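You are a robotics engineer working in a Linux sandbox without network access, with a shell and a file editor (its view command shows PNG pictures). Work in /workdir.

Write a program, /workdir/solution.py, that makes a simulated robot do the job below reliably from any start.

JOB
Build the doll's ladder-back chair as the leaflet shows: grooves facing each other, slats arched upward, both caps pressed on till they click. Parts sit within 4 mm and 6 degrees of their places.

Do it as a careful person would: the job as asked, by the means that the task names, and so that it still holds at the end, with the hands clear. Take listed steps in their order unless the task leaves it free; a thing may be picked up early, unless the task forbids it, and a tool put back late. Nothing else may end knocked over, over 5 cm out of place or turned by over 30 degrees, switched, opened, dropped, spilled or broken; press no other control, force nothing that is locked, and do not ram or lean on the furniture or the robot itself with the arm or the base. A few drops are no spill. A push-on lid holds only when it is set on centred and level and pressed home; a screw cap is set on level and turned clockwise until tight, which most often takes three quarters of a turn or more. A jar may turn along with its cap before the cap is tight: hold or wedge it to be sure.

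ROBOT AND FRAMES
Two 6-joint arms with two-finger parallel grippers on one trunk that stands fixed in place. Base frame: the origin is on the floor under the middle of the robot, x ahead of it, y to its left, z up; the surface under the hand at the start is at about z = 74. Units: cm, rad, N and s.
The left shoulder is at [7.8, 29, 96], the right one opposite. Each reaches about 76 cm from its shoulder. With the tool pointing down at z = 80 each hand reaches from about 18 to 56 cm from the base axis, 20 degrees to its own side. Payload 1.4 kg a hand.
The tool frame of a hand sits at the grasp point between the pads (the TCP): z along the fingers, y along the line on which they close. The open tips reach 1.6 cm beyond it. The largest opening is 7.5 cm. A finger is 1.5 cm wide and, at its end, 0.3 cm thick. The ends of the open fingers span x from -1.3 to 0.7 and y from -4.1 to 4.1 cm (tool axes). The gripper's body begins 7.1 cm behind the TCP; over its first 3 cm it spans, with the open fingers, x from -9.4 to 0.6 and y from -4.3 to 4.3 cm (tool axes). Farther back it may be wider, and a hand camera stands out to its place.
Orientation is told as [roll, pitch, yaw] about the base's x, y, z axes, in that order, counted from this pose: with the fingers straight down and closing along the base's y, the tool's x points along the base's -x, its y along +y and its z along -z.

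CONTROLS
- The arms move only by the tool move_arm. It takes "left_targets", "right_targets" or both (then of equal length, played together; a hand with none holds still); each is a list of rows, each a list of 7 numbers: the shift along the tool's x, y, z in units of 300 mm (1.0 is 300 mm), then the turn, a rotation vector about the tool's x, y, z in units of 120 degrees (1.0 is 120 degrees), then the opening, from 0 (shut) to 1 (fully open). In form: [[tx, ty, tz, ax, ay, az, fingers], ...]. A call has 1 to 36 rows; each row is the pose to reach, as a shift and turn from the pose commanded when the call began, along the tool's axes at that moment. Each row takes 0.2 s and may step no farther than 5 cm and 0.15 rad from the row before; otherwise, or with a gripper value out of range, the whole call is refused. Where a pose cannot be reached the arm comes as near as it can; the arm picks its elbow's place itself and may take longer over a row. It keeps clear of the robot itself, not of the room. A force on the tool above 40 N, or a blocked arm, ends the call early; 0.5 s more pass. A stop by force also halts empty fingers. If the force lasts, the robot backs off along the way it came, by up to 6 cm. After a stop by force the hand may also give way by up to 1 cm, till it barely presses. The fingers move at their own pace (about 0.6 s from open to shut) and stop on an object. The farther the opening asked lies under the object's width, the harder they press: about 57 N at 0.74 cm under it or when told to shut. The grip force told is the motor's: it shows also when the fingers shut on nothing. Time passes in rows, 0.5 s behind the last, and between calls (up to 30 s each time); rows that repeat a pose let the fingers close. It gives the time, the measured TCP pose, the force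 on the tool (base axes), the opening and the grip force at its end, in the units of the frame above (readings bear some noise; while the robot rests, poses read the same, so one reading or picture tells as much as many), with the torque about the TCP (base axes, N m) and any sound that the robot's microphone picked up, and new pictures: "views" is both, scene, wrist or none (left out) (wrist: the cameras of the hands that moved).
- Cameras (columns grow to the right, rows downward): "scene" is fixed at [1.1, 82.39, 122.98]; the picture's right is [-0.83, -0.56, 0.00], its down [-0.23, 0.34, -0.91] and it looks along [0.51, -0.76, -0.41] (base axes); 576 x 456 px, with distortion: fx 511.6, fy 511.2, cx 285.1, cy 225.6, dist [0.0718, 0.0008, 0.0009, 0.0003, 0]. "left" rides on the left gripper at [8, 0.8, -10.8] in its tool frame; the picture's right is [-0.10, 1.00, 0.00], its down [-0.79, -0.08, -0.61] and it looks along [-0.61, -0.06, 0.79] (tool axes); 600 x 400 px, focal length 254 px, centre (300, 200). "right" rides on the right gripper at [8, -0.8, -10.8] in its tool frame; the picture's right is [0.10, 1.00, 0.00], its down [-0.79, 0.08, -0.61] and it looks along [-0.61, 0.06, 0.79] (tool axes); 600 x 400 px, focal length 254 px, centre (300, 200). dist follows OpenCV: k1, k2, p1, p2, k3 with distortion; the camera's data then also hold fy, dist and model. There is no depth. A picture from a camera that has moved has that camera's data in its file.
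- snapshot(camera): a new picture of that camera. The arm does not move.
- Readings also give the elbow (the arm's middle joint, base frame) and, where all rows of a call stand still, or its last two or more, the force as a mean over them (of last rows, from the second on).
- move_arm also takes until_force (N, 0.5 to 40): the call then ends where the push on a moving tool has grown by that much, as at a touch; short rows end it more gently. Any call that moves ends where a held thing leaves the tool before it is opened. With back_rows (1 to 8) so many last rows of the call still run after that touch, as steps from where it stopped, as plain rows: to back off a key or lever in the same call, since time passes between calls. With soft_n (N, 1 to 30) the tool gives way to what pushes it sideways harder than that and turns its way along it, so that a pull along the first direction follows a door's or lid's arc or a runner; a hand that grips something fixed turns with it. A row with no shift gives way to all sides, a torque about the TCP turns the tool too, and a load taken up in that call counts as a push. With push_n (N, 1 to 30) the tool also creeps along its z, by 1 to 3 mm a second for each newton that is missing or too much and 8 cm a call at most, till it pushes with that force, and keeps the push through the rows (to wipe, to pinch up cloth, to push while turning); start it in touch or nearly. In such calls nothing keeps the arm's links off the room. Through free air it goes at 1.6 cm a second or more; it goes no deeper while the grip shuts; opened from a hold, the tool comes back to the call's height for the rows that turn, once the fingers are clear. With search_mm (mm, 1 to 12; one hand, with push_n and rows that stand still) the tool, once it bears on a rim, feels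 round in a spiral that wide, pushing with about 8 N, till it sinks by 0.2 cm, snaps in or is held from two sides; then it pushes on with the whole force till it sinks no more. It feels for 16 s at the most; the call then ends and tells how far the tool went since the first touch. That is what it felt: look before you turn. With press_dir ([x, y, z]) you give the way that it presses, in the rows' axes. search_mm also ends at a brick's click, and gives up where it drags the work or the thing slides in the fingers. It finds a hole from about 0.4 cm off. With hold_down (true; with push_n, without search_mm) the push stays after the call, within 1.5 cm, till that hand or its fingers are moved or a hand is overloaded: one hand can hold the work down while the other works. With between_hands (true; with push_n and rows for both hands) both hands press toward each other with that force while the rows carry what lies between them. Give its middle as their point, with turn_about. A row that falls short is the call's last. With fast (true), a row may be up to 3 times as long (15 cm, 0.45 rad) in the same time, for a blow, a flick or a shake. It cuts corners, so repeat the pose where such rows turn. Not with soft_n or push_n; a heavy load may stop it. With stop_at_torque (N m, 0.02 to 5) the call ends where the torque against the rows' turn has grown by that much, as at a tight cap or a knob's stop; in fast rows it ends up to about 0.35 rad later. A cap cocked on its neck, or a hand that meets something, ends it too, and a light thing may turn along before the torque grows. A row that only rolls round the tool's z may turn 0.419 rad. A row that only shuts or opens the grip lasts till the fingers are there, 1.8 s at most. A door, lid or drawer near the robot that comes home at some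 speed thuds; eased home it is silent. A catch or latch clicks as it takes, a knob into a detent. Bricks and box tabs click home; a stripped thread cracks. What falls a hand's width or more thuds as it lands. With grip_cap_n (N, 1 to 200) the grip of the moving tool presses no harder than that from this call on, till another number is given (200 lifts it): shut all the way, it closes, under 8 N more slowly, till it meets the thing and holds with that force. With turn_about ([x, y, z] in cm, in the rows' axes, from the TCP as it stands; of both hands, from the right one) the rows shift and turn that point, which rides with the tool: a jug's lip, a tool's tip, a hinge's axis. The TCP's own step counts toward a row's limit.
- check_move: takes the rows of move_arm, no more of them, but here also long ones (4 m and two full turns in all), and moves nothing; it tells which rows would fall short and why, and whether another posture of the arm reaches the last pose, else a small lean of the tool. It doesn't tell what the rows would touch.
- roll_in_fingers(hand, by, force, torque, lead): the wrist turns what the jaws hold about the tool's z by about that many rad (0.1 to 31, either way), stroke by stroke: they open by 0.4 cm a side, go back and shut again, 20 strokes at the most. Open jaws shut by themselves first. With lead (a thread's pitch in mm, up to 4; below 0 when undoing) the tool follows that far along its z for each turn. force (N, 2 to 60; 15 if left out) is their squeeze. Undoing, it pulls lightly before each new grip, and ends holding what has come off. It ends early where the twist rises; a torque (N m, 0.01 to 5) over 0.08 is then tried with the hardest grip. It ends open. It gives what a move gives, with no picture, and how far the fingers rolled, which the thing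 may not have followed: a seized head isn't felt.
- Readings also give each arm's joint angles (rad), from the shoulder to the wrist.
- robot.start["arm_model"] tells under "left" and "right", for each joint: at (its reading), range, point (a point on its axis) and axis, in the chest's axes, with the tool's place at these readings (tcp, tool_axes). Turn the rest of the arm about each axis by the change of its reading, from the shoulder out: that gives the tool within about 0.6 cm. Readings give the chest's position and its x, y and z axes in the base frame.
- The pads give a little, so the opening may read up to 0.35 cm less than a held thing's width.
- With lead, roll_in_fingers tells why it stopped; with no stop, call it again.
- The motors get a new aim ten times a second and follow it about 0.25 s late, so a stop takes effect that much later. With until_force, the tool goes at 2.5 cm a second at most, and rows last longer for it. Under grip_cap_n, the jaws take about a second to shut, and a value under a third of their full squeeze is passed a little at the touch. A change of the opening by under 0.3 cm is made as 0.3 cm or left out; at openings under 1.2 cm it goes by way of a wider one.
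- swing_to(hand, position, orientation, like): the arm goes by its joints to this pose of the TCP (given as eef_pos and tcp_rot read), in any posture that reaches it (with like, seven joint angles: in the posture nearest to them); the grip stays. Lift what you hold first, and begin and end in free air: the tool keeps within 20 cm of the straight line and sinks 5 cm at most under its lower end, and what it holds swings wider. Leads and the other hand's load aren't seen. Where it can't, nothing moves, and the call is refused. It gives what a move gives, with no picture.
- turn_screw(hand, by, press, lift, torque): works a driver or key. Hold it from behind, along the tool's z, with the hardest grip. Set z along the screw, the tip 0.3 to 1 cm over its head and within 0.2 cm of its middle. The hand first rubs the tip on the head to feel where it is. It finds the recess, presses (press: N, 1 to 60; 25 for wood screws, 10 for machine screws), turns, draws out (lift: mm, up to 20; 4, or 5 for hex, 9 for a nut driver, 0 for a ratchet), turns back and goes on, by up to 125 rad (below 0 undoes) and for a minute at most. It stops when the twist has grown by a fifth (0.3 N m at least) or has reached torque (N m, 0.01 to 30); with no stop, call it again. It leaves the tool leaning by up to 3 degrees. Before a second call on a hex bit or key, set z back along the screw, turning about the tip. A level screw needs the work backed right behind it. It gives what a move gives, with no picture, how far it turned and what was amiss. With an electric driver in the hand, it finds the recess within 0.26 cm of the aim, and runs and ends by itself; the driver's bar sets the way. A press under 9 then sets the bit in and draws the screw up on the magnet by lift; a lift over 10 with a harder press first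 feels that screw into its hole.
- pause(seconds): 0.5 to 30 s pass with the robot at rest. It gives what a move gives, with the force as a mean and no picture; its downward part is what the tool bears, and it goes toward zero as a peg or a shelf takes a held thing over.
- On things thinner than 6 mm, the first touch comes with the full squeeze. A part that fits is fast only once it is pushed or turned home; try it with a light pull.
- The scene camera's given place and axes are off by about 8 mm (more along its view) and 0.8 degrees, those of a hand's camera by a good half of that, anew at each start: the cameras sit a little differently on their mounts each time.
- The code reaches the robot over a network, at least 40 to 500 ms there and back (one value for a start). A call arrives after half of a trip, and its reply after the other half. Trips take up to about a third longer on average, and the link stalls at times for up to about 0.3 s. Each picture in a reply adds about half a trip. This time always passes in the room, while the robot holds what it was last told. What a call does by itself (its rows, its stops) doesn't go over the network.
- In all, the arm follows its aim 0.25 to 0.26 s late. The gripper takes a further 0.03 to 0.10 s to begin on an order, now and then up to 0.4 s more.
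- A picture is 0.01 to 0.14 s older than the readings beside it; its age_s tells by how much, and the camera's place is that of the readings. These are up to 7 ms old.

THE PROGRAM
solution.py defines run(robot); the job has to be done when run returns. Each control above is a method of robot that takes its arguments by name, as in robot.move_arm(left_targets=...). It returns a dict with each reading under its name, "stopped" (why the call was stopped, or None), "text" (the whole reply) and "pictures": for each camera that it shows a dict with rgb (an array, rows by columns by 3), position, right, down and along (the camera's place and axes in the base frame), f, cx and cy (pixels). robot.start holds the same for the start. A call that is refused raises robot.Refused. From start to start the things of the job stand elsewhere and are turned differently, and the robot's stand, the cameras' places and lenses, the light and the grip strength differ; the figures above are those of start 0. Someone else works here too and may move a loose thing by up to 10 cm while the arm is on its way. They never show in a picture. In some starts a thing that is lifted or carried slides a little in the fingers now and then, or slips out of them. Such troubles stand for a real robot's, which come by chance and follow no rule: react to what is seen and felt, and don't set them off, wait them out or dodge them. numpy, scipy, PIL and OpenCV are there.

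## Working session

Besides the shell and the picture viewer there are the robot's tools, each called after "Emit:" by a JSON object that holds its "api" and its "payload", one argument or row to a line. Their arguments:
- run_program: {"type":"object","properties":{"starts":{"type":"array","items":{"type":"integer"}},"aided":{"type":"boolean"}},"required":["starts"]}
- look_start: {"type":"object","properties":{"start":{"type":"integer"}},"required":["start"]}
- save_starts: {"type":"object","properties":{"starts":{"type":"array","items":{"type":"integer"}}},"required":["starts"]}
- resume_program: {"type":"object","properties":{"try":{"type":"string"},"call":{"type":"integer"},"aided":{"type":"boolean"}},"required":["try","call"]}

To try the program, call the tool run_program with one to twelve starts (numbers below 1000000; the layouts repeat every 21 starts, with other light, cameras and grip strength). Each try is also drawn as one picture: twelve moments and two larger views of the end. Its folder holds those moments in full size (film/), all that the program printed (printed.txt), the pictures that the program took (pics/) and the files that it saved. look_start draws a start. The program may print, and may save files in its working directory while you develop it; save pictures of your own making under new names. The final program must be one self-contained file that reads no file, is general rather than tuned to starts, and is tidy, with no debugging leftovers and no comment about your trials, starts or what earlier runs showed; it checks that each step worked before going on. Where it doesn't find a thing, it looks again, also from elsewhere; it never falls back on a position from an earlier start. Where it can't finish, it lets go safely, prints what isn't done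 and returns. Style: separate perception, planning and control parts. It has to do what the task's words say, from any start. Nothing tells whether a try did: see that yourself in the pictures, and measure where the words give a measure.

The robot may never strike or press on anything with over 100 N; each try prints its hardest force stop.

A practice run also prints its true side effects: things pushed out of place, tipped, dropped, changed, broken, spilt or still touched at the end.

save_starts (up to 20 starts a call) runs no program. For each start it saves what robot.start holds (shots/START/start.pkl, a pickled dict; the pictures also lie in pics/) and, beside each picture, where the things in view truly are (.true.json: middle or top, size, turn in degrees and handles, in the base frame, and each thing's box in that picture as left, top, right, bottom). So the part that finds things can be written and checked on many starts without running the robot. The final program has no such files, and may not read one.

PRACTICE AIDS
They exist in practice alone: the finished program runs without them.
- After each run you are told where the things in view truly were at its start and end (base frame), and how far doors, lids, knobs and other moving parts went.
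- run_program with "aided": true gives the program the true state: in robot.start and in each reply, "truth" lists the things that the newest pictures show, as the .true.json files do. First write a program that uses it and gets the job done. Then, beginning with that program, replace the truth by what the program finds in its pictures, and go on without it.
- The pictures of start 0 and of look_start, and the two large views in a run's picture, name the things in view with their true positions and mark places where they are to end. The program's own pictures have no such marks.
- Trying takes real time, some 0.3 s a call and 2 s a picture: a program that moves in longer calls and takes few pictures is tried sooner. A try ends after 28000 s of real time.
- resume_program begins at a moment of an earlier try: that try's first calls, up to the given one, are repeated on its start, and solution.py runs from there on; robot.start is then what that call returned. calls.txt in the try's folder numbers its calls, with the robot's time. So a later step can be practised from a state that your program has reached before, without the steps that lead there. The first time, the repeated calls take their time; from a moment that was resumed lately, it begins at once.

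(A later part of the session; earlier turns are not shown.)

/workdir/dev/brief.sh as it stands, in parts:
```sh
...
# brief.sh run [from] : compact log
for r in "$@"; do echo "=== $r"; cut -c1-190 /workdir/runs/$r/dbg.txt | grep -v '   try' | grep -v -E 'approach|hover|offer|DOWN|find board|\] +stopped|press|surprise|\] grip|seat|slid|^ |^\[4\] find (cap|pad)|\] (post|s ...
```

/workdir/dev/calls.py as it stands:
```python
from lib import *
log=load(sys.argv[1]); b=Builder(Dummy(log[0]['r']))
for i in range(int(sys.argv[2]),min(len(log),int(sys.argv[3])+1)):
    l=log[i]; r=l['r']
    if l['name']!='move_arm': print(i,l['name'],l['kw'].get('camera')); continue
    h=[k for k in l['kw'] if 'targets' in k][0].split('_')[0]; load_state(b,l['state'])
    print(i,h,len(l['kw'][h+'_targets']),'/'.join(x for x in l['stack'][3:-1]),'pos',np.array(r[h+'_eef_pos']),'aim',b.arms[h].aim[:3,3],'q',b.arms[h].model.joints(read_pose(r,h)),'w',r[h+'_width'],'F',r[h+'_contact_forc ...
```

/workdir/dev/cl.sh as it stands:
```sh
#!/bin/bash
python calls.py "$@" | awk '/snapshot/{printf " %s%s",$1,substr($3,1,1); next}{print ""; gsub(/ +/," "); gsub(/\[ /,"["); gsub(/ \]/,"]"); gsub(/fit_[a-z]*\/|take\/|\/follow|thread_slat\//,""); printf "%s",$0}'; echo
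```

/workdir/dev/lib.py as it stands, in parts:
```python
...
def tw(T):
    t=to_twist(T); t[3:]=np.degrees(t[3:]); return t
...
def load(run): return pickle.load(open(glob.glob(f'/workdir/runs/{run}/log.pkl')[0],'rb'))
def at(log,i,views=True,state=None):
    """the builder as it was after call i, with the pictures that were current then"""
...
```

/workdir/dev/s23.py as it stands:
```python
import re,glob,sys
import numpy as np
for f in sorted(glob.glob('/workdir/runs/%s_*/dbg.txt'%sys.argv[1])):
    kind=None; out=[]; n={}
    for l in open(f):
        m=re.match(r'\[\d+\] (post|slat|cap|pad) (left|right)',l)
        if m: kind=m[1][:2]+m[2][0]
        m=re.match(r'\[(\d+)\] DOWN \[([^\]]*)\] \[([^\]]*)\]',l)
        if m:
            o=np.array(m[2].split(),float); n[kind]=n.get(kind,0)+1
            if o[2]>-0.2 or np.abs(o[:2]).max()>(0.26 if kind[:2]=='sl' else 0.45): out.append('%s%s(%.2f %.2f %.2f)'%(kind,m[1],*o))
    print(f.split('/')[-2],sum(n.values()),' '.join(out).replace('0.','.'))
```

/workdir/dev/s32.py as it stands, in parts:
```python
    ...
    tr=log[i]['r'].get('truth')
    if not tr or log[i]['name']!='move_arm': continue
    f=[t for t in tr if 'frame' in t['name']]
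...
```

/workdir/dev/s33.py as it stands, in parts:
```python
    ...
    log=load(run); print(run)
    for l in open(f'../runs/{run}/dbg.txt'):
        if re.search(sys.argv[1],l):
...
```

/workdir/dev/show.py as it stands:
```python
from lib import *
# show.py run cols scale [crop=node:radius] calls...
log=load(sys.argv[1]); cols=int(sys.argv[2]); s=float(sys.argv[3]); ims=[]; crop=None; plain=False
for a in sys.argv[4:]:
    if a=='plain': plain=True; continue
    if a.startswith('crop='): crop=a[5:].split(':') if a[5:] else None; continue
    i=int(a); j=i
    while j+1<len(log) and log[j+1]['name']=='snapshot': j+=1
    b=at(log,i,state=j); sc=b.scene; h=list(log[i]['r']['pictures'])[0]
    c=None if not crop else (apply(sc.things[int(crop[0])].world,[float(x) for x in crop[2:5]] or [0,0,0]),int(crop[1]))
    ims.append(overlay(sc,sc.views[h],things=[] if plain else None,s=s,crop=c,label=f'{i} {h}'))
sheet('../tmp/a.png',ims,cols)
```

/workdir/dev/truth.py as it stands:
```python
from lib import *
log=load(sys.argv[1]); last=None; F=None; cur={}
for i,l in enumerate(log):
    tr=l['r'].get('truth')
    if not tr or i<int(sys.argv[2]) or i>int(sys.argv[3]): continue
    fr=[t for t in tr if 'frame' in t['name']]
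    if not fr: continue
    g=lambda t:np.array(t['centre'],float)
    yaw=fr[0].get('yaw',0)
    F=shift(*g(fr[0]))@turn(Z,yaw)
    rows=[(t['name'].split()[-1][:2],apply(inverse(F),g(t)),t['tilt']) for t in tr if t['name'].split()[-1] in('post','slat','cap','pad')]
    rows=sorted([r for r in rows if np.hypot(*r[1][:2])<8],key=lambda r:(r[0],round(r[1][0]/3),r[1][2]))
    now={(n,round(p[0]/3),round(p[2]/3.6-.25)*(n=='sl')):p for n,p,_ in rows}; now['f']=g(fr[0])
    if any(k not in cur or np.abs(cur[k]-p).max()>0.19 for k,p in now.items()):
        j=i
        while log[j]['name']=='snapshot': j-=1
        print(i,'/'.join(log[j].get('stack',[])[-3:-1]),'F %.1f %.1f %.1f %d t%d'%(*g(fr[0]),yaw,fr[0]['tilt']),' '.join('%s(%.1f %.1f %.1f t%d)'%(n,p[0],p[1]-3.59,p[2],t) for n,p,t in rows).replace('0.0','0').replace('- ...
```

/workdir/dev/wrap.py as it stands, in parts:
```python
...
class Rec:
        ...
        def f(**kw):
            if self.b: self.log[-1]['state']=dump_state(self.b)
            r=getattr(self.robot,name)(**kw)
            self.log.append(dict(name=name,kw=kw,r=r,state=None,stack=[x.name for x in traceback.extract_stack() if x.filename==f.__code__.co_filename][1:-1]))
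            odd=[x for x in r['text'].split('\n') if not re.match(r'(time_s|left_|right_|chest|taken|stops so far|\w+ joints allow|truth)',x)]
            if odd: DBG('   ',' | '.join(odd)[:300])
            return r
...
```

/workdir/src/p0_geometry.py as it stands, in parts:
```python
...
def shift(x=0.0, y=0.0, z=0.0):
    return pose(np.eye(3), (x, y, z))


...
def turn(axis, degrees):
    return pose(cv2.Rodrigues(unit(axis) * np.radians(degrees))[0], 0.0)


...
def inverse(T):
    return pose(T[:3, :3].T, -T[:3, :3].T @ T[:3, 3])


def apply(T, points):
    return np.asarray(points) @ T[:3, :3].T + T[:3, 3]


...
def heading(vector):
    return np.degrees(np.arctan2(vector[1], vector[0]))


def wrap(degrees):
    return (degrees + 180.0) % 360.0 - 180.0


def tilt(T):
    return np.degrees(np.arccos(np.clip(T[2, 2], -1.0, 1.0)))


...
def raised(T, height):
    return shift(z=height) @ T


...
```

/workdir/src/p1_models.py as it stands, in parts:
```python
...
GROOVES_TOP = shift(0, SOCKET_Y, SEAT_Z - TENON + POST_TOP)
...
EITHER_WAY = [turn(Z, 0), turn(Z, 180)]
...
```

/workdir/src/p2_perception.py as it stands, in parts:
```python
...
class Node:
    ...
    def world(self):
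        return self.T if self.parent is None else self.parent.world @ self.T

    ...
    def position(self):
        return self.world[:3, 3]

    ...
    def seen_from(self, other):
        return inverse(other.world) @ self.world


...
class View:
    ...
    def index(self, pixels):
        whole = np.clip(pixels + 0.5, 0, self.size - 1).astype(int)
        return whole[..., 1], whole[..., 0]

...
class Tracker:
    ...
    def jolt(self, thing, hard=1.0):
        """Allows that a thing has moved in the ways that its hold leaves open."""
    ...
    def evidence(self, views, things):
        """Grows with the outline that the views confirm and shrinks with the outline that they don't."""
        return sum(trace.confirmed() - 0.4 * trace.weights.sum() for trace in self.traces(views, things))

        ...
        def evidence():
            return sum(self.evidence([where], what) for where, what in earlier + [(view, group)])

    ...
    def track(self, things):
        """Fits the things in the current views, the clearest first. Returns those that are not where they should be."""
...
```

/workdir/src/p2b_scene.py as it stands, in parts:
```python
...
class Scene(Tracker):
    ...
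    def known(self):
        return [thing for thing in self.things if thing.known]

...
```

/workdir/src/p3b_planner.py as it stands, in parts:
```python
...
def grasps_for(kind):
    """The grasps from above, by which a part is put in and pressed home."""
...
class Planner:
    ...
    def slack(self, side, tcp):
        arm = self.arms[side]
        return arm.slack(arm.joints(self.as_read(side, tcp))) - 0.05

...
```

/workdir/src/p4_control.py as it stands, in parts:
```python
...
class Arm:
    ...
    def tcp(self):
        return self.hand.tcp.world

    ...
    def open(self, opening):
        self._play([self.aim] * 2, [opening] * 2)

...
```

```bash
cd /workdir/dev && export OMP_NUM_THREADS=1 OPENBLAS_NUM_THREADS=1 && cat > s34.py <<'E'
from lib import *
import re
def state(log,i):
    tr=log[i]['r']['truth']; f=[t for t in tr if 'frame' in t['name']][0]
    W=sorted([np.array(t['centre']) for t in tr if 'grooved' in t['name']],key=lambda p:p[1])
    F=shift(*f['centre'][:2],74)@turn(Z,f['yaw'])
    P=sorted([(apply(inverse(F),t['centre']),t['tilt']) for t in tr if 'grooved' in t['name']],key=lambda p:p[0][0])
    S=max([(apply(inverse(F),t['centre']),t['tilt'],t['yaw']-f['yaw']) for t in tr if 'slat' in t['name']],key=lambda p:p[0][2])
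    return [P[0][0][0]+4.2,P[1][0][0]-4.2,P[0][0][1]-3.59,P[1][0][1]-3.59,P[0][1],P[1][1],S[0][0],S[0][1]-3.59,S[0][2],S[1],wrap(2*S[2])/2]
A=[];B=[]
for d in sorted(glob.glob('../runs/021_*')):
    run=d.split('/')[-1]; log=load(run)
    for l in open(f'../runs/{run}/dbg.txt'):
        if 'slid' in l:
            i=int(l[1:l.index(']')]); bite=float(l.split(']')[2].split()[0])
            M=[j for j in range(i-14,i) if log[j]['name']=='move_arm'][-5:]
            try: A.append([state(log,j) for j in M]); B.append(bite)
            except IndexError: pass
A=np.array(A);B=np.array(B); pickle.dump((A,B),open('../tmp/s34.pkl','wb'))
print('   Lx    Rx    Ly    Ry  Ltilt Rtilt  Sx    Sy    Sz  Stilt Syaw')
for m in (B>0.2,(B<=0.2)&(B>0.08),B<=0.08): print(m.sum()); print(A[m].mean(0))
E
python s34.py
```

```text
   Lx    Rx    Ly    Ry  Ltilt Rtilt  Sx    Sy    Sz  Stilt Syaw
25
[[-0.02 -0.03 -0.01  0.    0.04  0.04  0.12 -0.02 24.04  6.04  0.12]
 [-0.02 -0.01 -0.01 -0.02  0.04  0.2   0.16 -0.06 23.15  6.   -0.08]
 [-0.02  0.04 -0.03 -0.02  0.    0.72  0.19 -0.06 22.23  6.   -0.08]
 [-0.04  0.03 -0.1  -0.16  1.    1.32  0.12 -0.32 22.26  1.04 -0.68]
 [-0.03  0.02 -0.12 -0.15  0.88  1.36  0.08 -0.24 18.92  1.36 -0.64]]
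24
[[-0.    0.01 -0.    0.01  0.    0.04  0.22  0.03 24.03  5.92  0.  ]
 [-0.    0.03 -0.   -0.01  0.    0.21  0.21 -0.06 23.18  6.   -0.12]
 [-0.    0.08 -0.01 -0.01  0.    0.96  0.26 -0.04 22.2   5.96 -0.21]
 [-0.02  0.08 -0.09 -0.14  0.96  1.54  0.2  -0.3  22.24  1.04 -0.88]
 [-0.03  0.1  -0.09 -0.14  0.83  1.54  0.21 -0.22 19.    1.54 -0.75]]
21
[[-0.01  0.03 -0.01 -0.    0.    0.1   0.22  0.02 24.06  5.9   0.  ]
 [-0.01  0.05 -0.01 -0.01  0.    0.19  0.26 -0.06 23.16  6.   -0.33]
 [-0.01  0.09 -0.02 -0.04  0.    1.    0.28 -0.09 22.2   6.   -0.38]
 [-0.02  0.12 -0.09 -0.17  0.81  1.95  0.25 -0.34 22.29  1.   -1.  ]
 [-0.02  0.15 -0.09 -0.15  0.76  2.    0.27 -0.26 19.66  1.81 -0.95]]
```

```bash
cd /workdir && f() { grep -v '   try' runs/$1/dbg.txt | grep -B$2 -A$3 -m$5 "$4" | sed -E 's/( [a-z]{2}[LR][0-9]{2})+ ?[a-zLR0-9]*$//' | cut -c1-150; echo; }; f 021_start48 22 8 'has shifted' 1; f 021_start54 12 4 'TROUBLE' 1; f 021_start57 3 3 TROUBLE 5
```

```text
[27] approach post [-5.28  0.87 -6.29 -0.17 -0.47 -0.86]
[29] approach post [ 0.26 -0.05  0.07  0.2   0.11  0.17]
[31] approach post [-0.16  0.01  0.   -0.15  0.07  0.41]
[33] grip 1.38 [-0.9  0.   0.3]
[36] gauge [0.86 0.8  0.67 0.66 0.64 0.64 0.61 0.59]
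[38] gauge [0.85 0.51 0.27 0.26 0.49 0.47 0.28 0.2 ]
[39] view left 35.71 far 23 off -7 seat 0.7
[43] surprise 6 [('ca', 12, 64)]
[43] offer [-0.42 -0.07  0.83] [  6.63   0.     7.5  169.4    0.03 -60.81]
[46] offer [-0.11 -0.01  0.84]
[49] hover [-0.04  0.06  0.52] [-0.18 -0.62 -0.62]
[52] DOWN [0.14 0.26 0.31] [-0.1  0.2 -0.3]
[55] hover [-0.44 -0.04  0.12] [-0.86  0.1  -0.62]
[58] hover [ 0.04 -0.02  0.31] [-0.53  0.12 -0.01]
[61] DOWN [0.03 0.1  0.09] [ 0.7  0.2 -0.1]
[64] hover [-0.17  0.09  0.59] [ 0.8  -0.35 -0.21]
[67] DOWN [ 0.38 -0.07  0.18] [0.1 0.  0.8]
[70] hover [-0.04  0.01  0.58] [ 0.42 -0.    0.  ]
[73] DOWN [-0.15  0.27  0.26] [-0.3 -0.5  0.9]
[76] hover [-0.03 -0.1   0.4 ] [1.11 0.21 0.87]
[79] DOWN [-0.08  0.27  0.21] [ 2.7 -0.1  1.6]
[82] hover [-0.12  0.01  0.41] [ 0.08  0.07 -0.59]
[82] TROUBLE the chair has shifted
[90] surprise 3 [('ca', 40, 77)]
[91] gauge [0.87 0.81 0.72 0.6  0.47 0.34 0.35 0.34]
[93] gauge [0.84 0.8  0.74 0.6  0.52 0.46 0.44 0.33]
[94] view left 37.91 far 23 off -47 seat 1.0
[98] surprise 3 [('ca', 9, 78)]
[98] astray ['board']
[98] offer [-0.64 -0.5   2.13] [   6.67   -0.      7.48 -168.75   -0.25   62.54]
[101] offer [0.45 0.51 0.62]

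[138] offer [-0.01 -0.1   0.83] [  1.32   0.     2.86 174.18   0.02 -45.17]
[141] offer [-0.18 -0.03  0.79]
[144] hover [-0.14 -0.02  0.33] [ 0.07  0.17 -0.13]
[147] DOWN [ 0.03  0.06 -0.42] [ 1.7 -1.1  0.8]
[150] DOWN [-0.04  0.03 -0.63] [1.1 0.  0.2]
[154] slid 5.48 [ 0.12 -0.08 -5.05] 0.22 [ 0.9 -1.4  0.3]
[158] view right 32.14 far 26 off 1 seat 1.0
[162] sits slat 0.05 0.65 0.34
[162] slat left [ -0.44   0.     3.45   0.   144.     0.  ] 0.0
[165] approach slat [-2.11  0.67 -3.06 -1.66  2.11  1.87]
[167] approach slat [-0.06  0.02 -0.08 -0.2   0.11 -0.08]
[169]     stopped in row 5 (left hand): the force on the tool passed its limit at 40 N (the readings are from after the stop); the commanded pose is n
[170] TROUBLE stopped in row 5 (left hand): the force on the tool passed its limit at 40 N (the readings are from after the stop); the commanded pose 
[179] surprise 3 [('ca', 39, 83)]
[179] view right 22.31 far 17 off 1 seat 0.7
[180] view left 34.6 far 29 off 7 seat 1.0
[183] surprise 3 [('sl', 80, 83), ('bo', 49, 80)]

[199] grip 0.36 [0.1 0.2 0. ]
[202] gauge [0.82 0.77]
[203]     stopped in row 5 (left hand): the held thing left the tool; the commanded pose is now the measured one
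[203] TROUBLE the slat has slipped out
[209] find slat True [37.23 43.2  74.95] -102.43 87.71
[209] view right 23.47 far 20 off -1 seat 0.8
[210] view left 28.44 far 23 off 6 seat 1.0
--
[260] gauge [0.84 0.78 0.63]
[262] gauge [0.79 0.75 0.67]
[263] view right 37.52 far 26 off -4 seat 1.0
[264] TROUBLE the left hand is not where it should be
[271] gauge [0.84 0.8  0.77 0.68]
[273] gauge [0.83 0.77 0.68]
[274] view right 37.43 far 26 off -3 seat 1.0
[275] TROUBLE the left hand is not where it should be
[282] gauge [0.84 0.79 0.76 0.56]
[284] gauge [0.83 0.76 0.67]
[285] view right 37.38 far 26 off -3 seat 1.0
[286] TROUBLE the left hand is not where it should be
[293] gauge [0.84 0.8  0.76 0.57]
[295] gauge [0.81 0.76 0.67]
[296] view right 37.4 far 26 off -3 seat 1.0
[297] TROUBLE the left hand is not where it should be
[298] lay down left [35.82 21.1  74.44]
[311] surprise 3 [('sl', 49, 66)]
[311] surprise 3 [('sl', 33, 76)]
```

```bash
cd /workdir/dev && export OMP_NUM_THREADS=1 OPENBLAS_NUM_THREADS=1 && ./cl.sh 021_start54 163 171 | cut -c1-200; python truth.py 021_start54 164 171 | cut -c1-200; grep -v '   try' ../runs/021_start57/dbg.txt | awk -F'[][]' '$2>=212 && $2<=262' | sed -E 's/( [a-z]{2}[LR][0-9]{2})+ ?[a-zLR0-9]*$//' | cut -c1-150 | grep -v -E 'approach|surprise'; ./cl.sh 021_start57 259 265 | cut -c1-200; python s23.py 021_start48 | head -30 | cut -c1-200
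```

```text
163 left 16 pick/approach/reach/_play pos [44.55 36.34 82.85] aim [44.68 36.41 82.6] q [0.3 0.63 1.39 -1.92 -0.57 -1.72] w 2.59 F [-0.9, -1.0, -0.8] 
164 left 8 pick/approach/settle/_play pos [45.13 36.62 82.22] aim [44.91 36.47 81.69] q [0.31 0.65 1.38 -1.95 -0.6 -1.73] w 2.59 F [0.1, 0.0, 0.6]  165l
166 left 10 pick/approach/settle/_play pos [44.48 36.46 78.66] aim [44.22 36.25 78.02] q [0.33 0.73 1.41 -2.01 -0.62 -1.73] w 2.59 F [-0.2, 0.2, 0.4]  167l
168 left 4 pick/glide/_play pos [44.25 36.39 77.94] aim [44.19 36.26 77.55] q [0.33 0.75 1.41 -2.02 -0.62 -1.74] w 2.59 F [0.2, -0.3, 0.2] 
169 left 6 pick/grip/_play pos [44.59 36.56 78.03] aim [44.59 36.56 78.03] q [0.33 0.75 1.41 -2.03 -0.62 -1.74] w 0.43 F [-0.4, -0.2, 0.2] STOP
170 left 2 pick/grip/open/_play pos [44.49 36.46 78.02] aim [44.59 36.56 78.03] q [0.33 0.75 1.41 -2.02 -0.62 -1.75] w 2.56 F [-0.1, -0.4, -0.8] 
171 right 11 rest/travel/_play pos [27.46 -25.04 103.65] aim [27.38 -25.15 104.25] q [0.15 -0.16 1.49 -1.5 0.08 -0.1] w 0.0 F [0.3, 0.7, -0.5] 
164 settle/_play F 37.7 0.4 78.2 -73 t0 po(-4.2 0 10.2 t0) po(4.1 0 10.2 t0) sl(-0.1 0 8.1 t0)
[213] inspect [('po', 80), ('po', 80), ('sl', 76), ('sl', 76)]
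[213] sits post 0.08 0.3 False
[213] sits post 0.05 0.63 False
[213] sits slat 0.12 1.8 0.34
[213] sits slat 0.13 1.72 0.34
[213] slat left [ -2.27  -1.5    1.8  -83.88 -10.21 -33.04] 0.0
[221] grip 1.08 [-0.7  0.6  4.7]
[223] gauge [0.82]
[223] hand over left [ 29.12   2.43 103.86] [-0.5  -0.13  2.56 -4.17 -1.1  -1.04] [   1.9     1.4     2.     27.83 -111.63  111.63]
[228] gauge [0.83 0.44 0.47]
[238] grip 1.06 [-0.8 -1.9  0.4]
[243] gauge [0.84 0.79 0.29]
[243] hand over right [32.22 22.86 94.46] [ 1.    0.79  1.73 -4.06  0.65  1.84] [   0.1    -0.      3.51 -176.69    0.     34.35]
[247] gauge [0.82 0.73 0.39]
[255] grip 0.36 [0.2 0.6 1.4]
[260] gauge [0.84 0.78 0.63]
[262] gauge [0.79 0.75 0.67]

259 right 19 change_hold/rest/travel/_play pos [28.45 -26.07 103.94] aim [28.46 -25.93 104.2] q [0.17 -0.18 1.49 -1.54 -0.02 -0.08] w 2.06 F [0.5, -0.4, 0.6]  260l
261 left 15 offer/reach/_play pos [44.39 -2.26 103.8] aim [44.52 -2.52 103.48] q [-0.71 0.86 0.13 -1.44 -0.09 -0.49] w 0.36 F [-0.2, 0.7, 0.5]  262l
263 left 4 offer/reach/_play pos [44.57 -2.42 102.86] aim [44.64 -2.66 102.25] q [-0.71 0.91 0.06 -1.41 -0.09 -0.5] w 0.36 F [-1.1, -0.5, 0.1] 
264 right 17 offer/watch/travel/_play pos [24.87 -8.06 94.56] aim [24.75 -7.89 94.48] q [0.87 0.05 1.64 -1.72 -0.27 -1.55] w 0.0 F [1.1, 0.3, 1.2] 
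265 left 16 rest/travel/_play pos [28.29 25.57 103.66] aim [28.05 25.9 103.52] q [-0.2 -0.17 1.5 -1.54 0.03 0.09] w 0.36 F [-0.7, -0.1, -0.5] 
```

```bash
cd /workdir/dev && export OMP_NUM_THREADS=1 OPENBLAS_NUM_THREADS=1 && python truth.py 021_start48 38 84 | cut -c1-120; ./cl.sh 021_start48 36 53 | cut -c1-170; python show.py 021_start48 2 1.1 42 43 51 52; cat > s35.py <<'E'
from lib import *
log=load('021_start57'); b=at(log,262,False); P=b.planner; s=b.arms['left'].load; print(tw(inverse(s.T)))
for way in EITHER_WAY:
  for tl in (0,6,-6):
    print([round(float(P.slack('left',raised(b.frame.world@GROOVES_TOP@turn(Y,tl)@way@inverse(s.T),h))),2) for h in (0,2,3.5,5,7)])
for g in grasps_for('slat')[::5]:
  for tl in (0,6): print(tw(g.T)[3:],tl,[round(float(P.slack('left',raised(b.frame.world@GROOVES_TOP@turn(Y,tl)@g.T,h))),2) for h in (0,2,3.5,5,7)])
E
python s35.py | head -16
```

```text
38 follow/_play F 37.3 0.9 78.2 -71 t0 
39 follow/_play F 37.3 0.9 78.2 -71 t0 po(-5.0 2.1 15.8 t1)
40 follow/_play F 37.3 0.9 78.2 -71 t0 po(-4.7 1.0 14.3 t4)
41 settle/_play F 37.3 0.9 78.2 -71 t0 po(-5.0 0.8 12.8 t4)
44 settle/_play F 37.3 0.9 78.2 -71 t0 po(-4.7 0 12.9 t3)
47 settle/_play F 37.3 0.9 78.2 -71 t0 po(-4.8 0.1 12.6 t4)
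50 follow/_play F 37.3 0.9 78.2 -71 t0 po(-4.6 0.1 12.2 t4)
53 settle/_play F 37.3 0.9 78.2 -71 t0 po(-5.0 -0.1 12.3 t5)
56 settle/_play F 37.3 0.9 78.2 -71 t0 po(-4.5 0 12.6 t5)
59 follow/_play F 37.3 0.9 78.2 -71 t0 po(-4.5 0 12.3 t4)
62 settle/_play F 37.3 0.9 78.2 -71 t0 po(-4.8 0 12.8 t5)
65 follow/_play F 37.3 0.9 78.2 -71 t0 po(-4.5 -0.1 12.1 t5)
68 settle/_play F 37.3 0.9 78.2 -71 t0 po(-5.0 0 12.5 t5)
71 follow/_play F 37.3 1.0 78.2 -71 t0 po(-5.0 0.3 12.1 t4)
74 settle/_play F 37.3 1.0 78.2 -71 t0 po(-5.0 0 12.3 t5)
77 follow/_play F 37.1 1.1 78.2 -70 t0 po(-4.8 0.4 12.2 t4)
84 follow/_play F 37.1 1.1 78.2 -70 t0 po(-4.9 0.2 12.4 t5)
 36r
37 right 21 offer/reach/_play pos [43.01 9.78 101.04] aim [41.32 8.74 101.91] q [0.68 1. 0.06 -1.49 0.7 1.05] w 1.38 F [1.1, 1.2, -0.6]  38r
39 right 7 offer/reach/_play pos [39.58 7.33 95.33] aim [39.51 7.39 95.67] q [0.68 0.77 0.69 -1.74 0.71 1.05] w 1.38 F [1.9, 1.9, 0.9] 
40 left 34 offer/watch/travel/_play pos [26.07 11.76 87.] aim [25.93 12.05 86.72] q [-0.88 0.11 1.92 -1.95 0.47 1.82] w 0.0 F [-0.6, 0.9, 0.2] 
41 right 9 offer/settle/_play pos [39.38 7.41 93.91] aim [39.48 7.37 94.55] q [0.69 0.77 0.75 -1.79 0.7 1.06] w 1.38 F [2.1, 1.1, -0.1]  42l 43r
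44 right 9 offer/settle/_play pos [38.65 6.94 93.97] aim [38.77 6.87 94.76] q [0.7 0.65 0.94 -1.93 0.65 1.04] w 1.38 F [0.5, 1.0, -0.4]  45l 46r
47 right 9 engage/settle/_play pos [38.56 7.03 93.68] aim [38.65 7.06 94.31] q [0.71 0.66 0.93 -1.91 0.63 1.06] w 1.38 F [1.0, 0.9, 0.3]  48l 49r
50 right 30 engage/_play pos [38.65 7.06 93.25] aim [38.63 7.09 93.17] q [0.71 0.65 0.97 -1.96 0.62 1.04] w 1.38 F [-0.1, 0.2, -0.3]  51l 52r
53 right 8 engage/settle/_play pos [38.45 7.32 93.34] aim [38.54 7.3 94.09] q [0.72 0.67 0.93 -1.93 0.61 1.03] w 1.38 F [2.2, 1.1, 0.5] 
[ -0.34  -0.01   2.8  177.47  -0.2  -29.12]
[-0.66, -0.69, -0.71, -0.74, -0.76]
[-0.72, -0.76, -0.78, -0.8, -0.83]
[-0.6, -0.6, -0.65, -0.67, -0.7]
[0.26, 0.16, 0.08, -0.03, -0.45]
[0.07, -0.08, -0.39, -0.45, -0.45]
[0.42, 0.34, 0.27, 0.19, 0.08]
[  0. 165.   0.] 0 [0.12, 0.01, -0.13, -0.45, -0.45]
[  0. 165.   0.] 6 [-0.15, -0.45, -0.45, -0.45, -0.45]
[  0. 158.   0.] 0 [0.32, 0.23, 0.16, 0.07, -0.13]
[  0. 158.   0.] 6 [0.15, 0.04, -0.09, -0.45, -0.45]
[  0. 151.   0.] 0 [0.51, 0.42, 0.36, 0.29, 0.18]
[  0. 151.   0.] 6 [0.35, 0.26, 0.18, 0.1, -0.08]
[  0. 144.   0.] 0 [0.69, 0.61, 0.54, 0.48, 0.39]
[  0. 144.   0.] 6 [0.53, 0.45, 0.38, 0.31, 0.21]
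[  0. 137.   0.] 0 [0.78, 0.78, 0.73, 0.67, 0.58]
```

View /workdir/tmp/a.png

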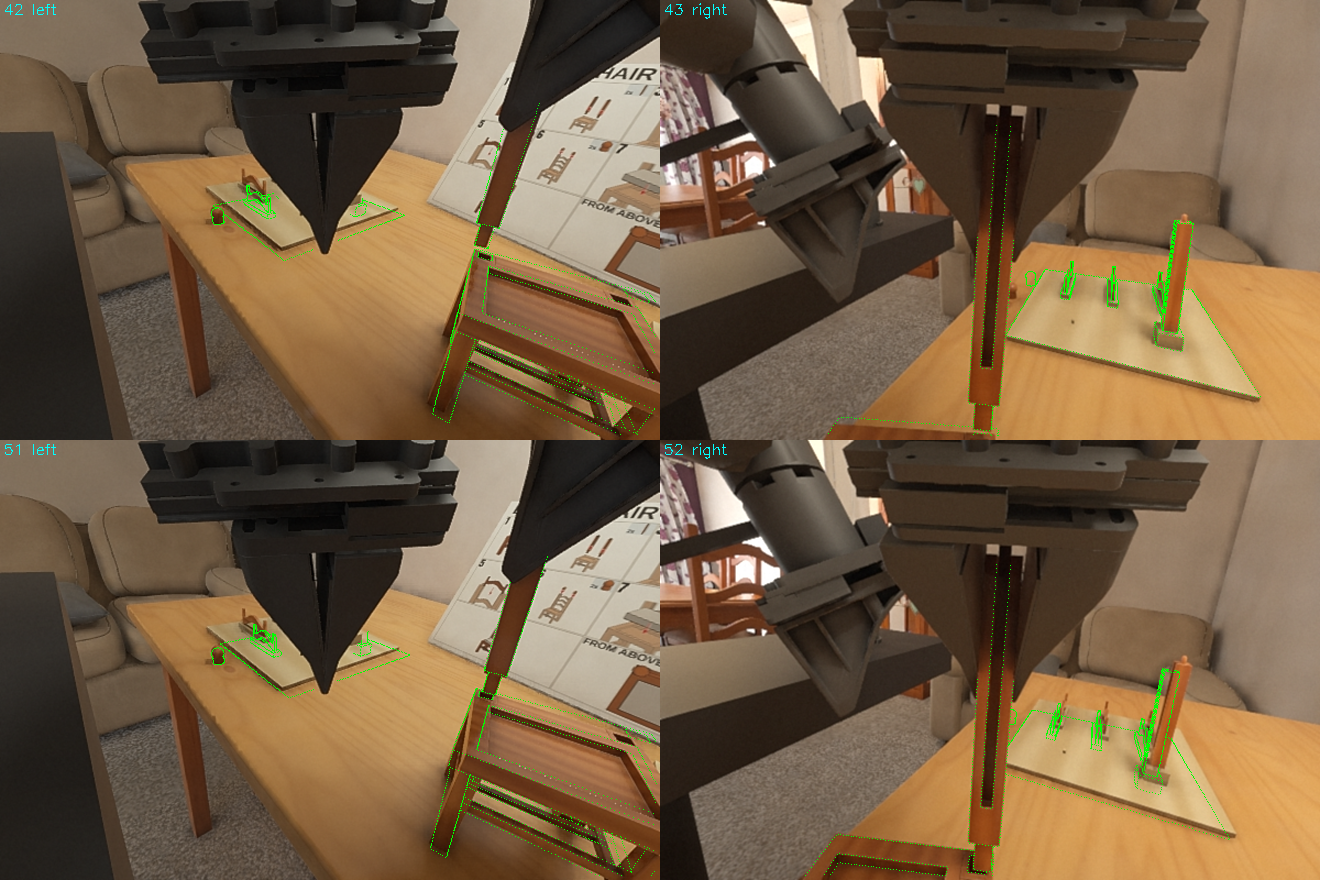

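```bash
cd /workdir && sed -n '/^class Tracker/,$p' src/p2_perception.py
```

```text
class Tracker:
    """A Kalman filter over the poses of hands, cameras and things, fed by edges in pictures."""

    DRIFT = loose(0.45, 1.0)
    FAIR_MATCH, SURE_MATCH, CLEAR_MATCH = 0.33, 0.5, 0.62
    ENOUGH_OUTLINE, TELLING_EVIDENCE = 12.0, 6.0

    def __init__(self, start):
        self.nodes, self.things = [], []
        self.doubted = set()    # things that some picture did not bear out
        self.covariance = np.zeros((0, 0))
        self.random = np.random.default_rng(0)
        self.hands = {side: Hand(start, side) for side in SIDES}
        self.views = {side: View(start['pictures'][side], self.hands[side].camera) for side in SIDES}
        for hand in self.hands.values():
            self.add(hand.bias, loose(0.4, 2.5))
            self.add(hand.tcp, self.DRIFT)
            self.add(hand.camera, loose(0.35, 0.3))

    def add(self, node, doubt):
        node.slot = slice(6 * len(self.nodes), 6 * len(self.nodes) + 6)
        self.nodes.append(node)
        self.covariance = np.pad(self.covariance, (0, 6))
        self.loosen(node, doubt)
        return node

    def put(self, node, parent, T, doubt, frame=None):
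        """Gives a node a new pose and forgets what was known of the old one."""
        node.parent, node.T, node.known = parent, T, True
        self.covariance[node.slot, :] = self.covariance[:, node.slot] = 0
        self.loosen(node, doubt, frame)

    def loosen(self, node, doubt, frame=None):
        """Allows that a node has moved, along and about the axes of `frame` (its own if none)."""
        F = np.eye(4) if frame is None else inverse(node.world) @ frame
        A = np.kron(np.eye(2), F[:3, :3])
        A[:3, 3:] = np.cross(F[:3, 3], F[:3, :3].T).T
        self.covariance[node.slot, node.slot] += A * doubt ** 2 @ A.T

    @staticmethod
    def play(thing):
        """How a held thing can shift in the fingers; where they press on two flat faces, only along these."""
        flat_on = thing.kind in ('post', 'pad') or (thing.kind == 'slat' and abs(thing.T[1, 1]) > 0.9)
        return spread(x=0.15, z=0.15, pitch=2.5) if flat_on else spread(0.15, 0.05, 0.15, 0.7, 2.5, 0.7)

    def hold(self, thing, hand, T):
        """Notes that a hand has taken a thing."""
        self.put(thing, hand.tcp, T, loose(0.012, 0.15), hand.tcp.world)
        self.jolt(thing, 2)

    def jolt(self, thing, hard=1.0):
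        """Allows that a thing has moved in the ways that its hold leaves open."""
        if thing.parent is None:
            self.loosen(thing, hard * flat(0.3, 2.5), shift(*thing.centre))
        elif thing.parent.kind == 'tool':
            self.loosen(thing, hard * self.play(thing) / 2, thing.parent.world)
        else:
            self.loosen(thing, min(hard, 1.0) * loose(0.02, 0.6))

    def save(self):
        return self.covariance.copy(), [(node.parent, node.T, node.known) for node in self.nodes]

    def restore(self, saved):
        self.covariance = saved[0].copy()
        for node, state in zip(self.nodes, saved[1]):
            node.parent, node.T, node.known = state

    def follow(self, reply, moved):
        """Takes in the readings after a hand has moved; older pictures no longer hold."""
        self.views = {}
        for side, hand in self.hands.items():
            now = read_pose(reply, side)
            distance, angle = gap(hand.read.T, now)
            kept = np.exp(-(0.2 * (side == moved) + distance + angle / 3) / 40)
            hand.read.T, hand.tcp.T = now, from_twist(kept * to_twist(hand.tcp.T))
            self.covariance[hand.tcp.slot, :] *= kept
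            self.covariance[:, hand.tcp.slot] *= kept
            self.loosen(hand.tcp, self.DRIFT * np.sqrt(1 - kept ** 2))
            hand.open_to(reply[side + '_width'])

    def see(self, side, picture):
        self.views[side] = View(picture, self.hands[side].camera)

    def blockers(self):
        grippers = [node for hand in self.hands.values() for node in hand.fingers + [hand.palm]]
        return grippers + [thing for thing in self.things if thing.known]

    def traces(self, views, things, blockers=None):
        blockers = self.blockers() if blockers is None else blockers
        traces = [Trace(view, thing, blockers) for view in views for thing in things]
        return [trace for trace in traces if len(trace.points)]

    def match(self, views, thing):
        """The share of a thing's outline that the views confirm; None if too little of it shows."""
        traces = self.traces(views, [thing])
        length = sum(trace.weights.sum() for trace in traces)
        return sum(trace.confirmed() for trace in traces) / length if length > self.ENOUGH_OUTLINE else None

    def evidence(self, views, things):
        """Grows with the outline that the views confirm and shrinks with the outline that they don't."""
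        return sum(trace.confirmed() - 0.4 * trace.weights.sum() for trace in self.traces(views, things))

    def _root(self):
        values, vectors = np.linalg.eigh(self.covariance)
        return vectors * np.sqrt(np.maximum(values, 0))

    def _nudge(self, change):
        for node in self.nodes:
            node.T = node.T @ from_twist(change[node.slot])

    def _search(self, traces, root):
        """Tries many likely changes and returns the one that lays the outlines best on edges."""
        weights = np.concatenate([trace.votes for trace in traces])
        chosen = np.sort(self.random.choice(len(weights), 260, p=weights / weights.sum()))
        moves = np.stack([np.vstack([t.jacobian(axis, len(root)) for t in traces])[chosen] @ root for axis in np.eye(2)], 1)
        squares, modes = np.linalg.eigh(np.tensordot(moves, moves, ((0, 1), (0, 1))) / len(chosen))
        modes, sizes = modes.T[squares > 0.36], np.sqrt(squares[squares > 0.36])
        if not len(sizes):
            return np.zeros(len(root))
        moves = (moves @ modes.T).reshape(-1, len(sizes)).T
        pixels = np.vstack([trace.pixels for trace in traces])[chosen]
        directions = np.concatenate([trace.directions for trace in traces])[chosen]
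        views = list(dict.fromkeys(trace.view for trace in traces))
        which = np.concatenate([np.full(len(t.points), views.index(t.view)) for t in traces])[chosen]
        maps = np.array([view.edge_distance for view in views])
        trials = self.random.normal(size=(3000, len(sizes))) * self.random.uniform(0.3, 1.3, (3000, 1))
        for blur in np.geomspace(np.clip(sizes.max() / 2, 1.5, 6), 1.2, 8 if sizes.max() > 3 else 4):
            rows, columns = views[0].index(pixels + (trials @ moves).reshape(len(trials), -1, 2))
            scores = (1 / (1 + (maps[which, directions, rows, columns] / blur) ** 2)).mean(1)
            best = trials[np.argsort(0.003 * (trials ** 2).sum(1) - scores)[:80]]
            scatter = self.random.normal(size=(12 * len(best), len(sizes))) / np.hypot(2 * sizes / blur, 2)
            trials = np.vstack([best, np.repeat(best, 12, 0) + scatter])
        return best[0] @ modes

    def fit(self, views, things, blockers=None):
        """Updates all poses from the outlines of these things in these views."""
        traces, root = self.traces(views, things, blockers), self._root()
        if sum(trace.weights.sum() for trace in traces) < self.ENOUGH_OUTLINE:
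            return
        change = self._search(traces, root)
        self._nudge(root @ change)
        information = prior = np.eye(len(root))
        for blur in (1.6, 1.0, 0.7):
            traces = self.traces(views, things, blockers)
            if not traces:
                break
            J = np.vstack([trace.jacobian(trace.normals, len(root)) for trace in traces]) @ root
            found = [t.view.edges_across(t.pixels, t.normals, np.ceil(3 * blur)) for t in traces]
            offsets, strengths = (np.vstack(part) for part in zip(*found))
            weights = np.concatenate([trace.votes for trace in traces])
            step = np.zeros(len(root))
            for _ in range(6):
                misses, sure = nearest_edges(offsets, strengths, J @ step, blur)
                weighted = J.T * (weights * sure / (1.3 * blur) ** 2)
                information = prior + weighted @ J
                step = np.linalg.solve(information, weighted @ misses - change)
            change += step
            self._nudge(root @ step)
        self.covariance = root @ np.linalg.solve(information, root.T)

    def _attempt(self, view, group, surprise, earlier):
        """Fits a group, allowing for so much unforeseen motion. Gives the matches of those things that show."""
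        if all(view is not other for other, _ in earlier):
            self.loosen(view.camera.parent, surprise / 3 * self.DRIFT)
        for thing in {node for member in group for node in member.lineage if node.shape}:
            self.jolt(thing, surprise)
        self.fit([view], group)
        matches = {thing: self.match([view], thing) for thing in group}
        return {thing: match for thing, match in matches.items() if match is not None}

    def _confirm(self, view, group, earlier):
        """Fits those things of a group that a view bears out, and gives the matches of all that show.

        Unforeseen motion is believed only if it also agrees with the views and groups that were fitted earlier.
        """
        def evidence():
            return sum(self.evidence([where], what) for where, what in earlier + [(view, group)])

        before = self.save()
        matches, best = self._attempt(view, group, 0, earlier), self.save()
        for surprise in (3, 6):
            worst = min(matches.values(), default=1.0)
            if worst < self.SURE_MATCH:
                needed = evidence() + self.TELLING_EVIDENCE
                self.restore(before)
                wider = self._attempt(view, group, surprise, earlier)
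                if min(wider.values(), default=0.0) > max(self.SURE_MATCH, worst + 0.1) and evidence() > needed:
                    DBG('surprise', surprise, [(t.kind[:2], int(100 * matches.get(t, 0)), int(100 * m)) for t, m in wider.items()])
                    matches, best = wider, self.save()
                self.restore(best)
        self.report += [thing.kind[:2] + (view is self.views.get('left') and 'L' or 'R') + '%02d' % (100 * m) for thing, m in matches.items()]  #DEV
        rest = [thing for thing in group if matches.get(thing, 1.0) >= self.FAIR_MATCH]
        if len(rest) < len(group):
            self.restore(before)
            matches.update(self._confirm(view, rest, earlier) if rest else {})
        return matches

    def track(self, things):
        """Fits the things in the current views, the clearest first. Returns those that are not where they should be."""
        groups, matches, earlier = {}, {}, []
        for trace in self.traces(self.views.values(), things):
            groups.setdefault((trace.view, trace.thing.lineage[-1]), {})[trace.thing] = trace.weights.sum()
        self.report = []  #DEV
        for (view, _), group in sorted(groups.items(), key=lambda item: -sum(item[1].values())):
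            for thing, match in self._confirm(view, list(group), earlier).items():
                matches.setdefault(thing, []).append(match)
                earlier += [(view, [thing])] * int(match > self.SURE_MATCH)
        astray = {thing for thing, found in matches.items()
                  if max(found) < self.SURE_MATCH and min(found) + max(found) < self.FAIR_MATCH + self.SURE_MATCH}
        self.doubted |= astray
        return astray

    def calibrate(self):
        """Finds how each camera sits on its hand, from the fingers in its picture."""
        for side, view in self.views.items():
            self.fit([view], self.hands[side].fingers, blockers=[])
```

```bash
cd /workdir/dev && export OMP_NUM_THREADS=1 OPENBLAS_NUM_THREADS=1 && grep -v '   try' ../runs/021_start48/dbg.txt | awk -F'[][]' '$2>=4 && $2<=52' | cut -c1-220 | grep -E 'find|offer|hover|DOWN|approach post'; cat > s36.py <<'E'
from lib import *
import lib; lib.DBG=lambda *a:0
log=load('021_start48')
for seed in range(6):
    b=at(log,43,state=42); sc=b.scene; sc.random=np.random.default_rng(seed); post=b.arms['right'].load
    if seed==0: print('before',[tw(h.tcp.seen_from(h.read)) for h in sc.hands.values()], tilt(post.world), sc.frame.position, heading(sc.frame.world[:3,0]))
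    sc.jolt(post,3); sc.jolt(sc.frame); sc.track(sc.known())
    print(*sc.report, '%.0f'%sc.evidence(sc.views.values(),sc.known()),'tilt %.1f'%tilt(post.world),*[tw(h.tcp.seen_from(h.read)).round(1) for h in sc.hands.values()])
E
python s36.py
```

```text
[4] find board True [44.88 38.5  75.29] -88.85 0.0
[4] find board True [ 45.84 -18.48  75.29] -87.28 0.0
[4] find frame True [53.81 13.91 78.25] -93.83 0.0
[4] find cap True [ 36.34 -16.84  76.02] 0.79 0.0
[4] find cap False [0.   0.   1.22] 0.0 0.0
[4] find pad True [ 42.63 -29.01  75.64] -112.22 0.0
[8] find cap True [28.76 38.11 75.22] -1.79 0.0
[27] approach post [-5.28  0.87 -6.29 -0.17 -0.47 -0.86] poR83
[29] approach post [ 0.26 -0.05  0.07  0.2   0.11  0.17] poR82 boR76
[31] approach post [-0.16  0.01  0.   -0.15  0.07  0.41] poR83 boR74
[43] offer [-0.42 -0.07  0.83] [  6.63   0.     7.5  169.4    0.03 -60.81] frL51 poR79 slR69 slR67 slR64 boR72 slL27 boL15 poR82 poL52 frR19 caL64 caR13
[46] offer [-0.11 -0.01  0.84] frL51 poR79 poL78 frR78
[49] hover [-0.04  0.06  0.52] [-0.18 -0.62 -0.62] frL51
[52] DOWN [0.14 0.26 0.31] [-0.1  0.2 -0.3] frL51
before [array([ 0.3 , -0.46, -0.42, -2.37, -4.14, -1.71]), array([ 0.05,  0.54,  0.07,  0.46,  1.52, -4.13])] 1.2996077748005714 [36.87  2.11 74.  ] -70.12488116048567
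frL60 poR79 slR69 slR67 slR64 boR72 slL32 boL21 poR82 poL72 frR48 caL63 caR06 594 tilt 4.5 [ 1.1 -0.5 -1.7  0.3 -1.1 -5.4] [-0.3 -0.2  1.  -1.9  2.2 -2.3]
frL61 poR79 slR68 slR67 slR64 boR72 slL25 boL34 boL27 poR82 poL74 frR68 caL60 caR08 634 tilt 4.4 [ 1.3 -0.5 -1.6  0.3 -0.7 -6.6] [-0.3 -0.3  1.  -1.9  2.2 -2.3]
frL65 poR79 slR69 slR67 slR64 boR72 slL41 boL49 poR82 poL49 caL67 caR17 732 tilt 4.3 [ 2.2 -0.9 -2.1  1.8 -0.3 -5.2] [-0.4 -0.2  1.  -1.9  2.4 -2.3]
frL61 poR79 slR69 slR67 slR63 boR72 slL35 boL49 poR82 poL53 caL68 caR19 673 tilt 4.2 [ 2.1 -0.9 -2.   1.2 -0.4 -5. ] [-0.4 -0.3  1.1 -1.9  2.3 -2.3]
frL51 poR79 slR69 slR67 slR65 boR72 slL42 slL09 boL22 poR82 poL80 frR80 caL55 caR03 529 tilt 5.8 [ 1.8 -0.3 -1.8 -1.1 -2.1 -5.9] [-0.4 -0.3  1.  -1.9  2.4 -2.3]
frL55 poR79 slR69 slR67 slR64 boR72 slL35 boL49 poR82 poL48 caL68 caR19 606 tilt 4.2 [ 2.  -1.  -1.6  0.8 -0.7 -5. ] [-0.3 -0.2  1.1 -1.8  2.3 -2.3]
```

```bash
cd /workdir/dev && export OMP_NUM_THREADS=1 OPENBLAS_NUM_THREADS=1 && cat > s37.py <<'E'
from lib import *
log=load(sys.argv[1])
for i in map(int,sys.argv[2:]):
    b=at(log,i,False); sc=b.scene; tr=[t for t in log[i]['r'].get('truth',[]) if 'frame' in t['name']]
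    print(i,*[tw(h.tcp.seen_from(h.read)).round(1) for h in sc.hands.values()],sc.frame.position.round(1), '%.1f %.1f'%(heading(sc.frame.world[:3,0]),tilt(sc.frame.world)),tr and (tr[0]['centre'][:2],tr[0]['yaw']))
E
python s37.py 021_start48 4 8 12 14 16 24 31 43 52 64 82 90 98 110 130 200; python show.py 021_start48 2 1.0 3 4 7 8;  grep -v '   try' ../runs/021_start48/dbg.txt | awk -F'[][]' '$2>=5 && $2<=26' | cut -c1-160
```

```text
4 [ 1.6 -0.  -1.2  0.4 -6.  -3.3] [-0.4  0.7 -0.   0.6  2.  -4.6] [53.8 14.  74. ] -93.8 0.0 ([55.0, 12.2], -96.0)
8 [ 1.5 -0.  -0.7  0.4 -5.9 -3.3] [-0.4  0.6  0.   0.7  2.  -4.4] [54.  13.8 74. ] -94.0 0.0 ([55.0, 12.2], -96.0)
12 [ 0.5 -0.9 -0.8 -5.3 -1.7 -1.3] [-0.4  0.6  0.   0.7  2.  -4.3] [54.3 13.7 74. ] -94.2 0.0 ([55.0, 12.2], -96.0)
14 [ 0.8 -1.2 -0.5 -5.9 -1.3 -0.8] [-0.4  0.6  0.   0.7  2.  -4.3] [54.3 13.7 74. ] -94.2 0.0 ([55.0, 12.2], -96.0)
16 [ 0.8 -1.3 -0.5 -5.9 -1.2 -0.7] [-0.5  0.5  0.   0.7  2.  -4.2] [54.3 13.7 74. ] -94.2 0.0 ([55.0, 12.2], -96.0)
24 [-0.2 -1.1 -0.5 -3.1 -4.8 -1.3] [-0.4  0.8  0.   0.8  2.  -4.2] [36.9  2.1 74. ] -70.0 0.0 ([37.3, 0.9], -71.0)
31 [-0.2 -1.1 -0.5 -3.1 -4.8 -1.1] [ 0.4  0.9  0.3  0.8  1.6 -4. ] [36.9  2.1 74. ] -70.1 0.0 ([37.3, 0.9], -71.0)
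43 [ 1.2 -0.3 -1.1  0.6 -1.9 -4.5] [-0.2 -0.3  1.  -1.9  2.2 -2.4] [36.9  2.3 74. ] -70.5 0.0 ([37.3, 0.9], -71.0)
52 [ 1.6 -0.3 -1.4  0.1 -1.9 -5.8] [ 0.  -0.5  0.7 -1.  -1.  -1.3] [36.9  2.4 73.9] -71.5 0.8 ([37.3, 0.9], -71.0)
64 [ 1.6 -0.2 -1.4  0.1 -1.9 -5.7] [ 0.1 -0.6  0.8 -2.1 -1.  -1.8] [37.1  2.4 73.8] -71.2 1.1 ([37.3, 0.9], -71.0)
82 [ 1.6 -0.2 -1.5  0.3 -1.9 -5.7] [ 0.2 -0.6  0.6 -1.7 -1.8 -4.7] [37.3  3.2 73.4] -66.1 4.6 ([37.1, 1.1], -70.0)
90 [ 1.   0.2 -0.7  0.2 -5.9 -2.2] [-0.7 -0.1  1.4 -1.2  3.1 -3.6] [36.7  2.7 73.6] -68.0 3.8 ([37.1, 1.1], -70.0)
98 [-0.4 -1.2 -0.3 -1.2 -2.  -0.3] [-0.3 -0.3  1.  -1.5  2.2 -1.7] [37.2  2.8 73.6] -70.5 3.7 ([37.1, 1.1], -70.0)
110 [-0.4 -1.6 -0.3 -1.5 -2.1 -1.3] [ 0.2 -0.6  0.8 -1.3 -0.5 -1.9] [36.8  2.9 73.6] -69.4 3.4 ([37.1, 1.1], -70.0)
130 [-0.4 -1.6 -0.3 -1.5 -2.2 -1.2] [ 0.2 -0.7  0.6 -1.7 -1.  -1.7] [36.6  2.5 73.6] -69.4 3.3 ([36.8, 0.8], -71.0)
200 [ 0.  -0.5 -0.6  5.   0.1 -4.7] [ 0.2  0.1  0.7  1.6  2.1 -3. ] [36.2  1.8 74. ] -73.4 0.0 ([36.8, 0.7], -74.0)
[8] find cap True [28.76 38.11 75.22] -1.79 0.0
[8] shove left [-0.55 -3.97  9.72] 24.92 [37.  3.]
[11] approach frame [-0.87 -1.14 -2.53 -6.59  3.27  1.54] frL77 poL78 boL82 paL70
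[13] approach frame [ 0.26 -0.35  0.33 -0.14  0.28  0.3 ] frL79 boL77 paL73
[15] approach frame [ 0.04  0.01  0.2  -0.02 -0.08  0.21] frL81 poL80 boL77 paL71
[17] grip 0.69 [0.6 0.1 1.4]
[24] post right [   0.      0.     10.2  -168.04    0.     64.51] 0.0
```

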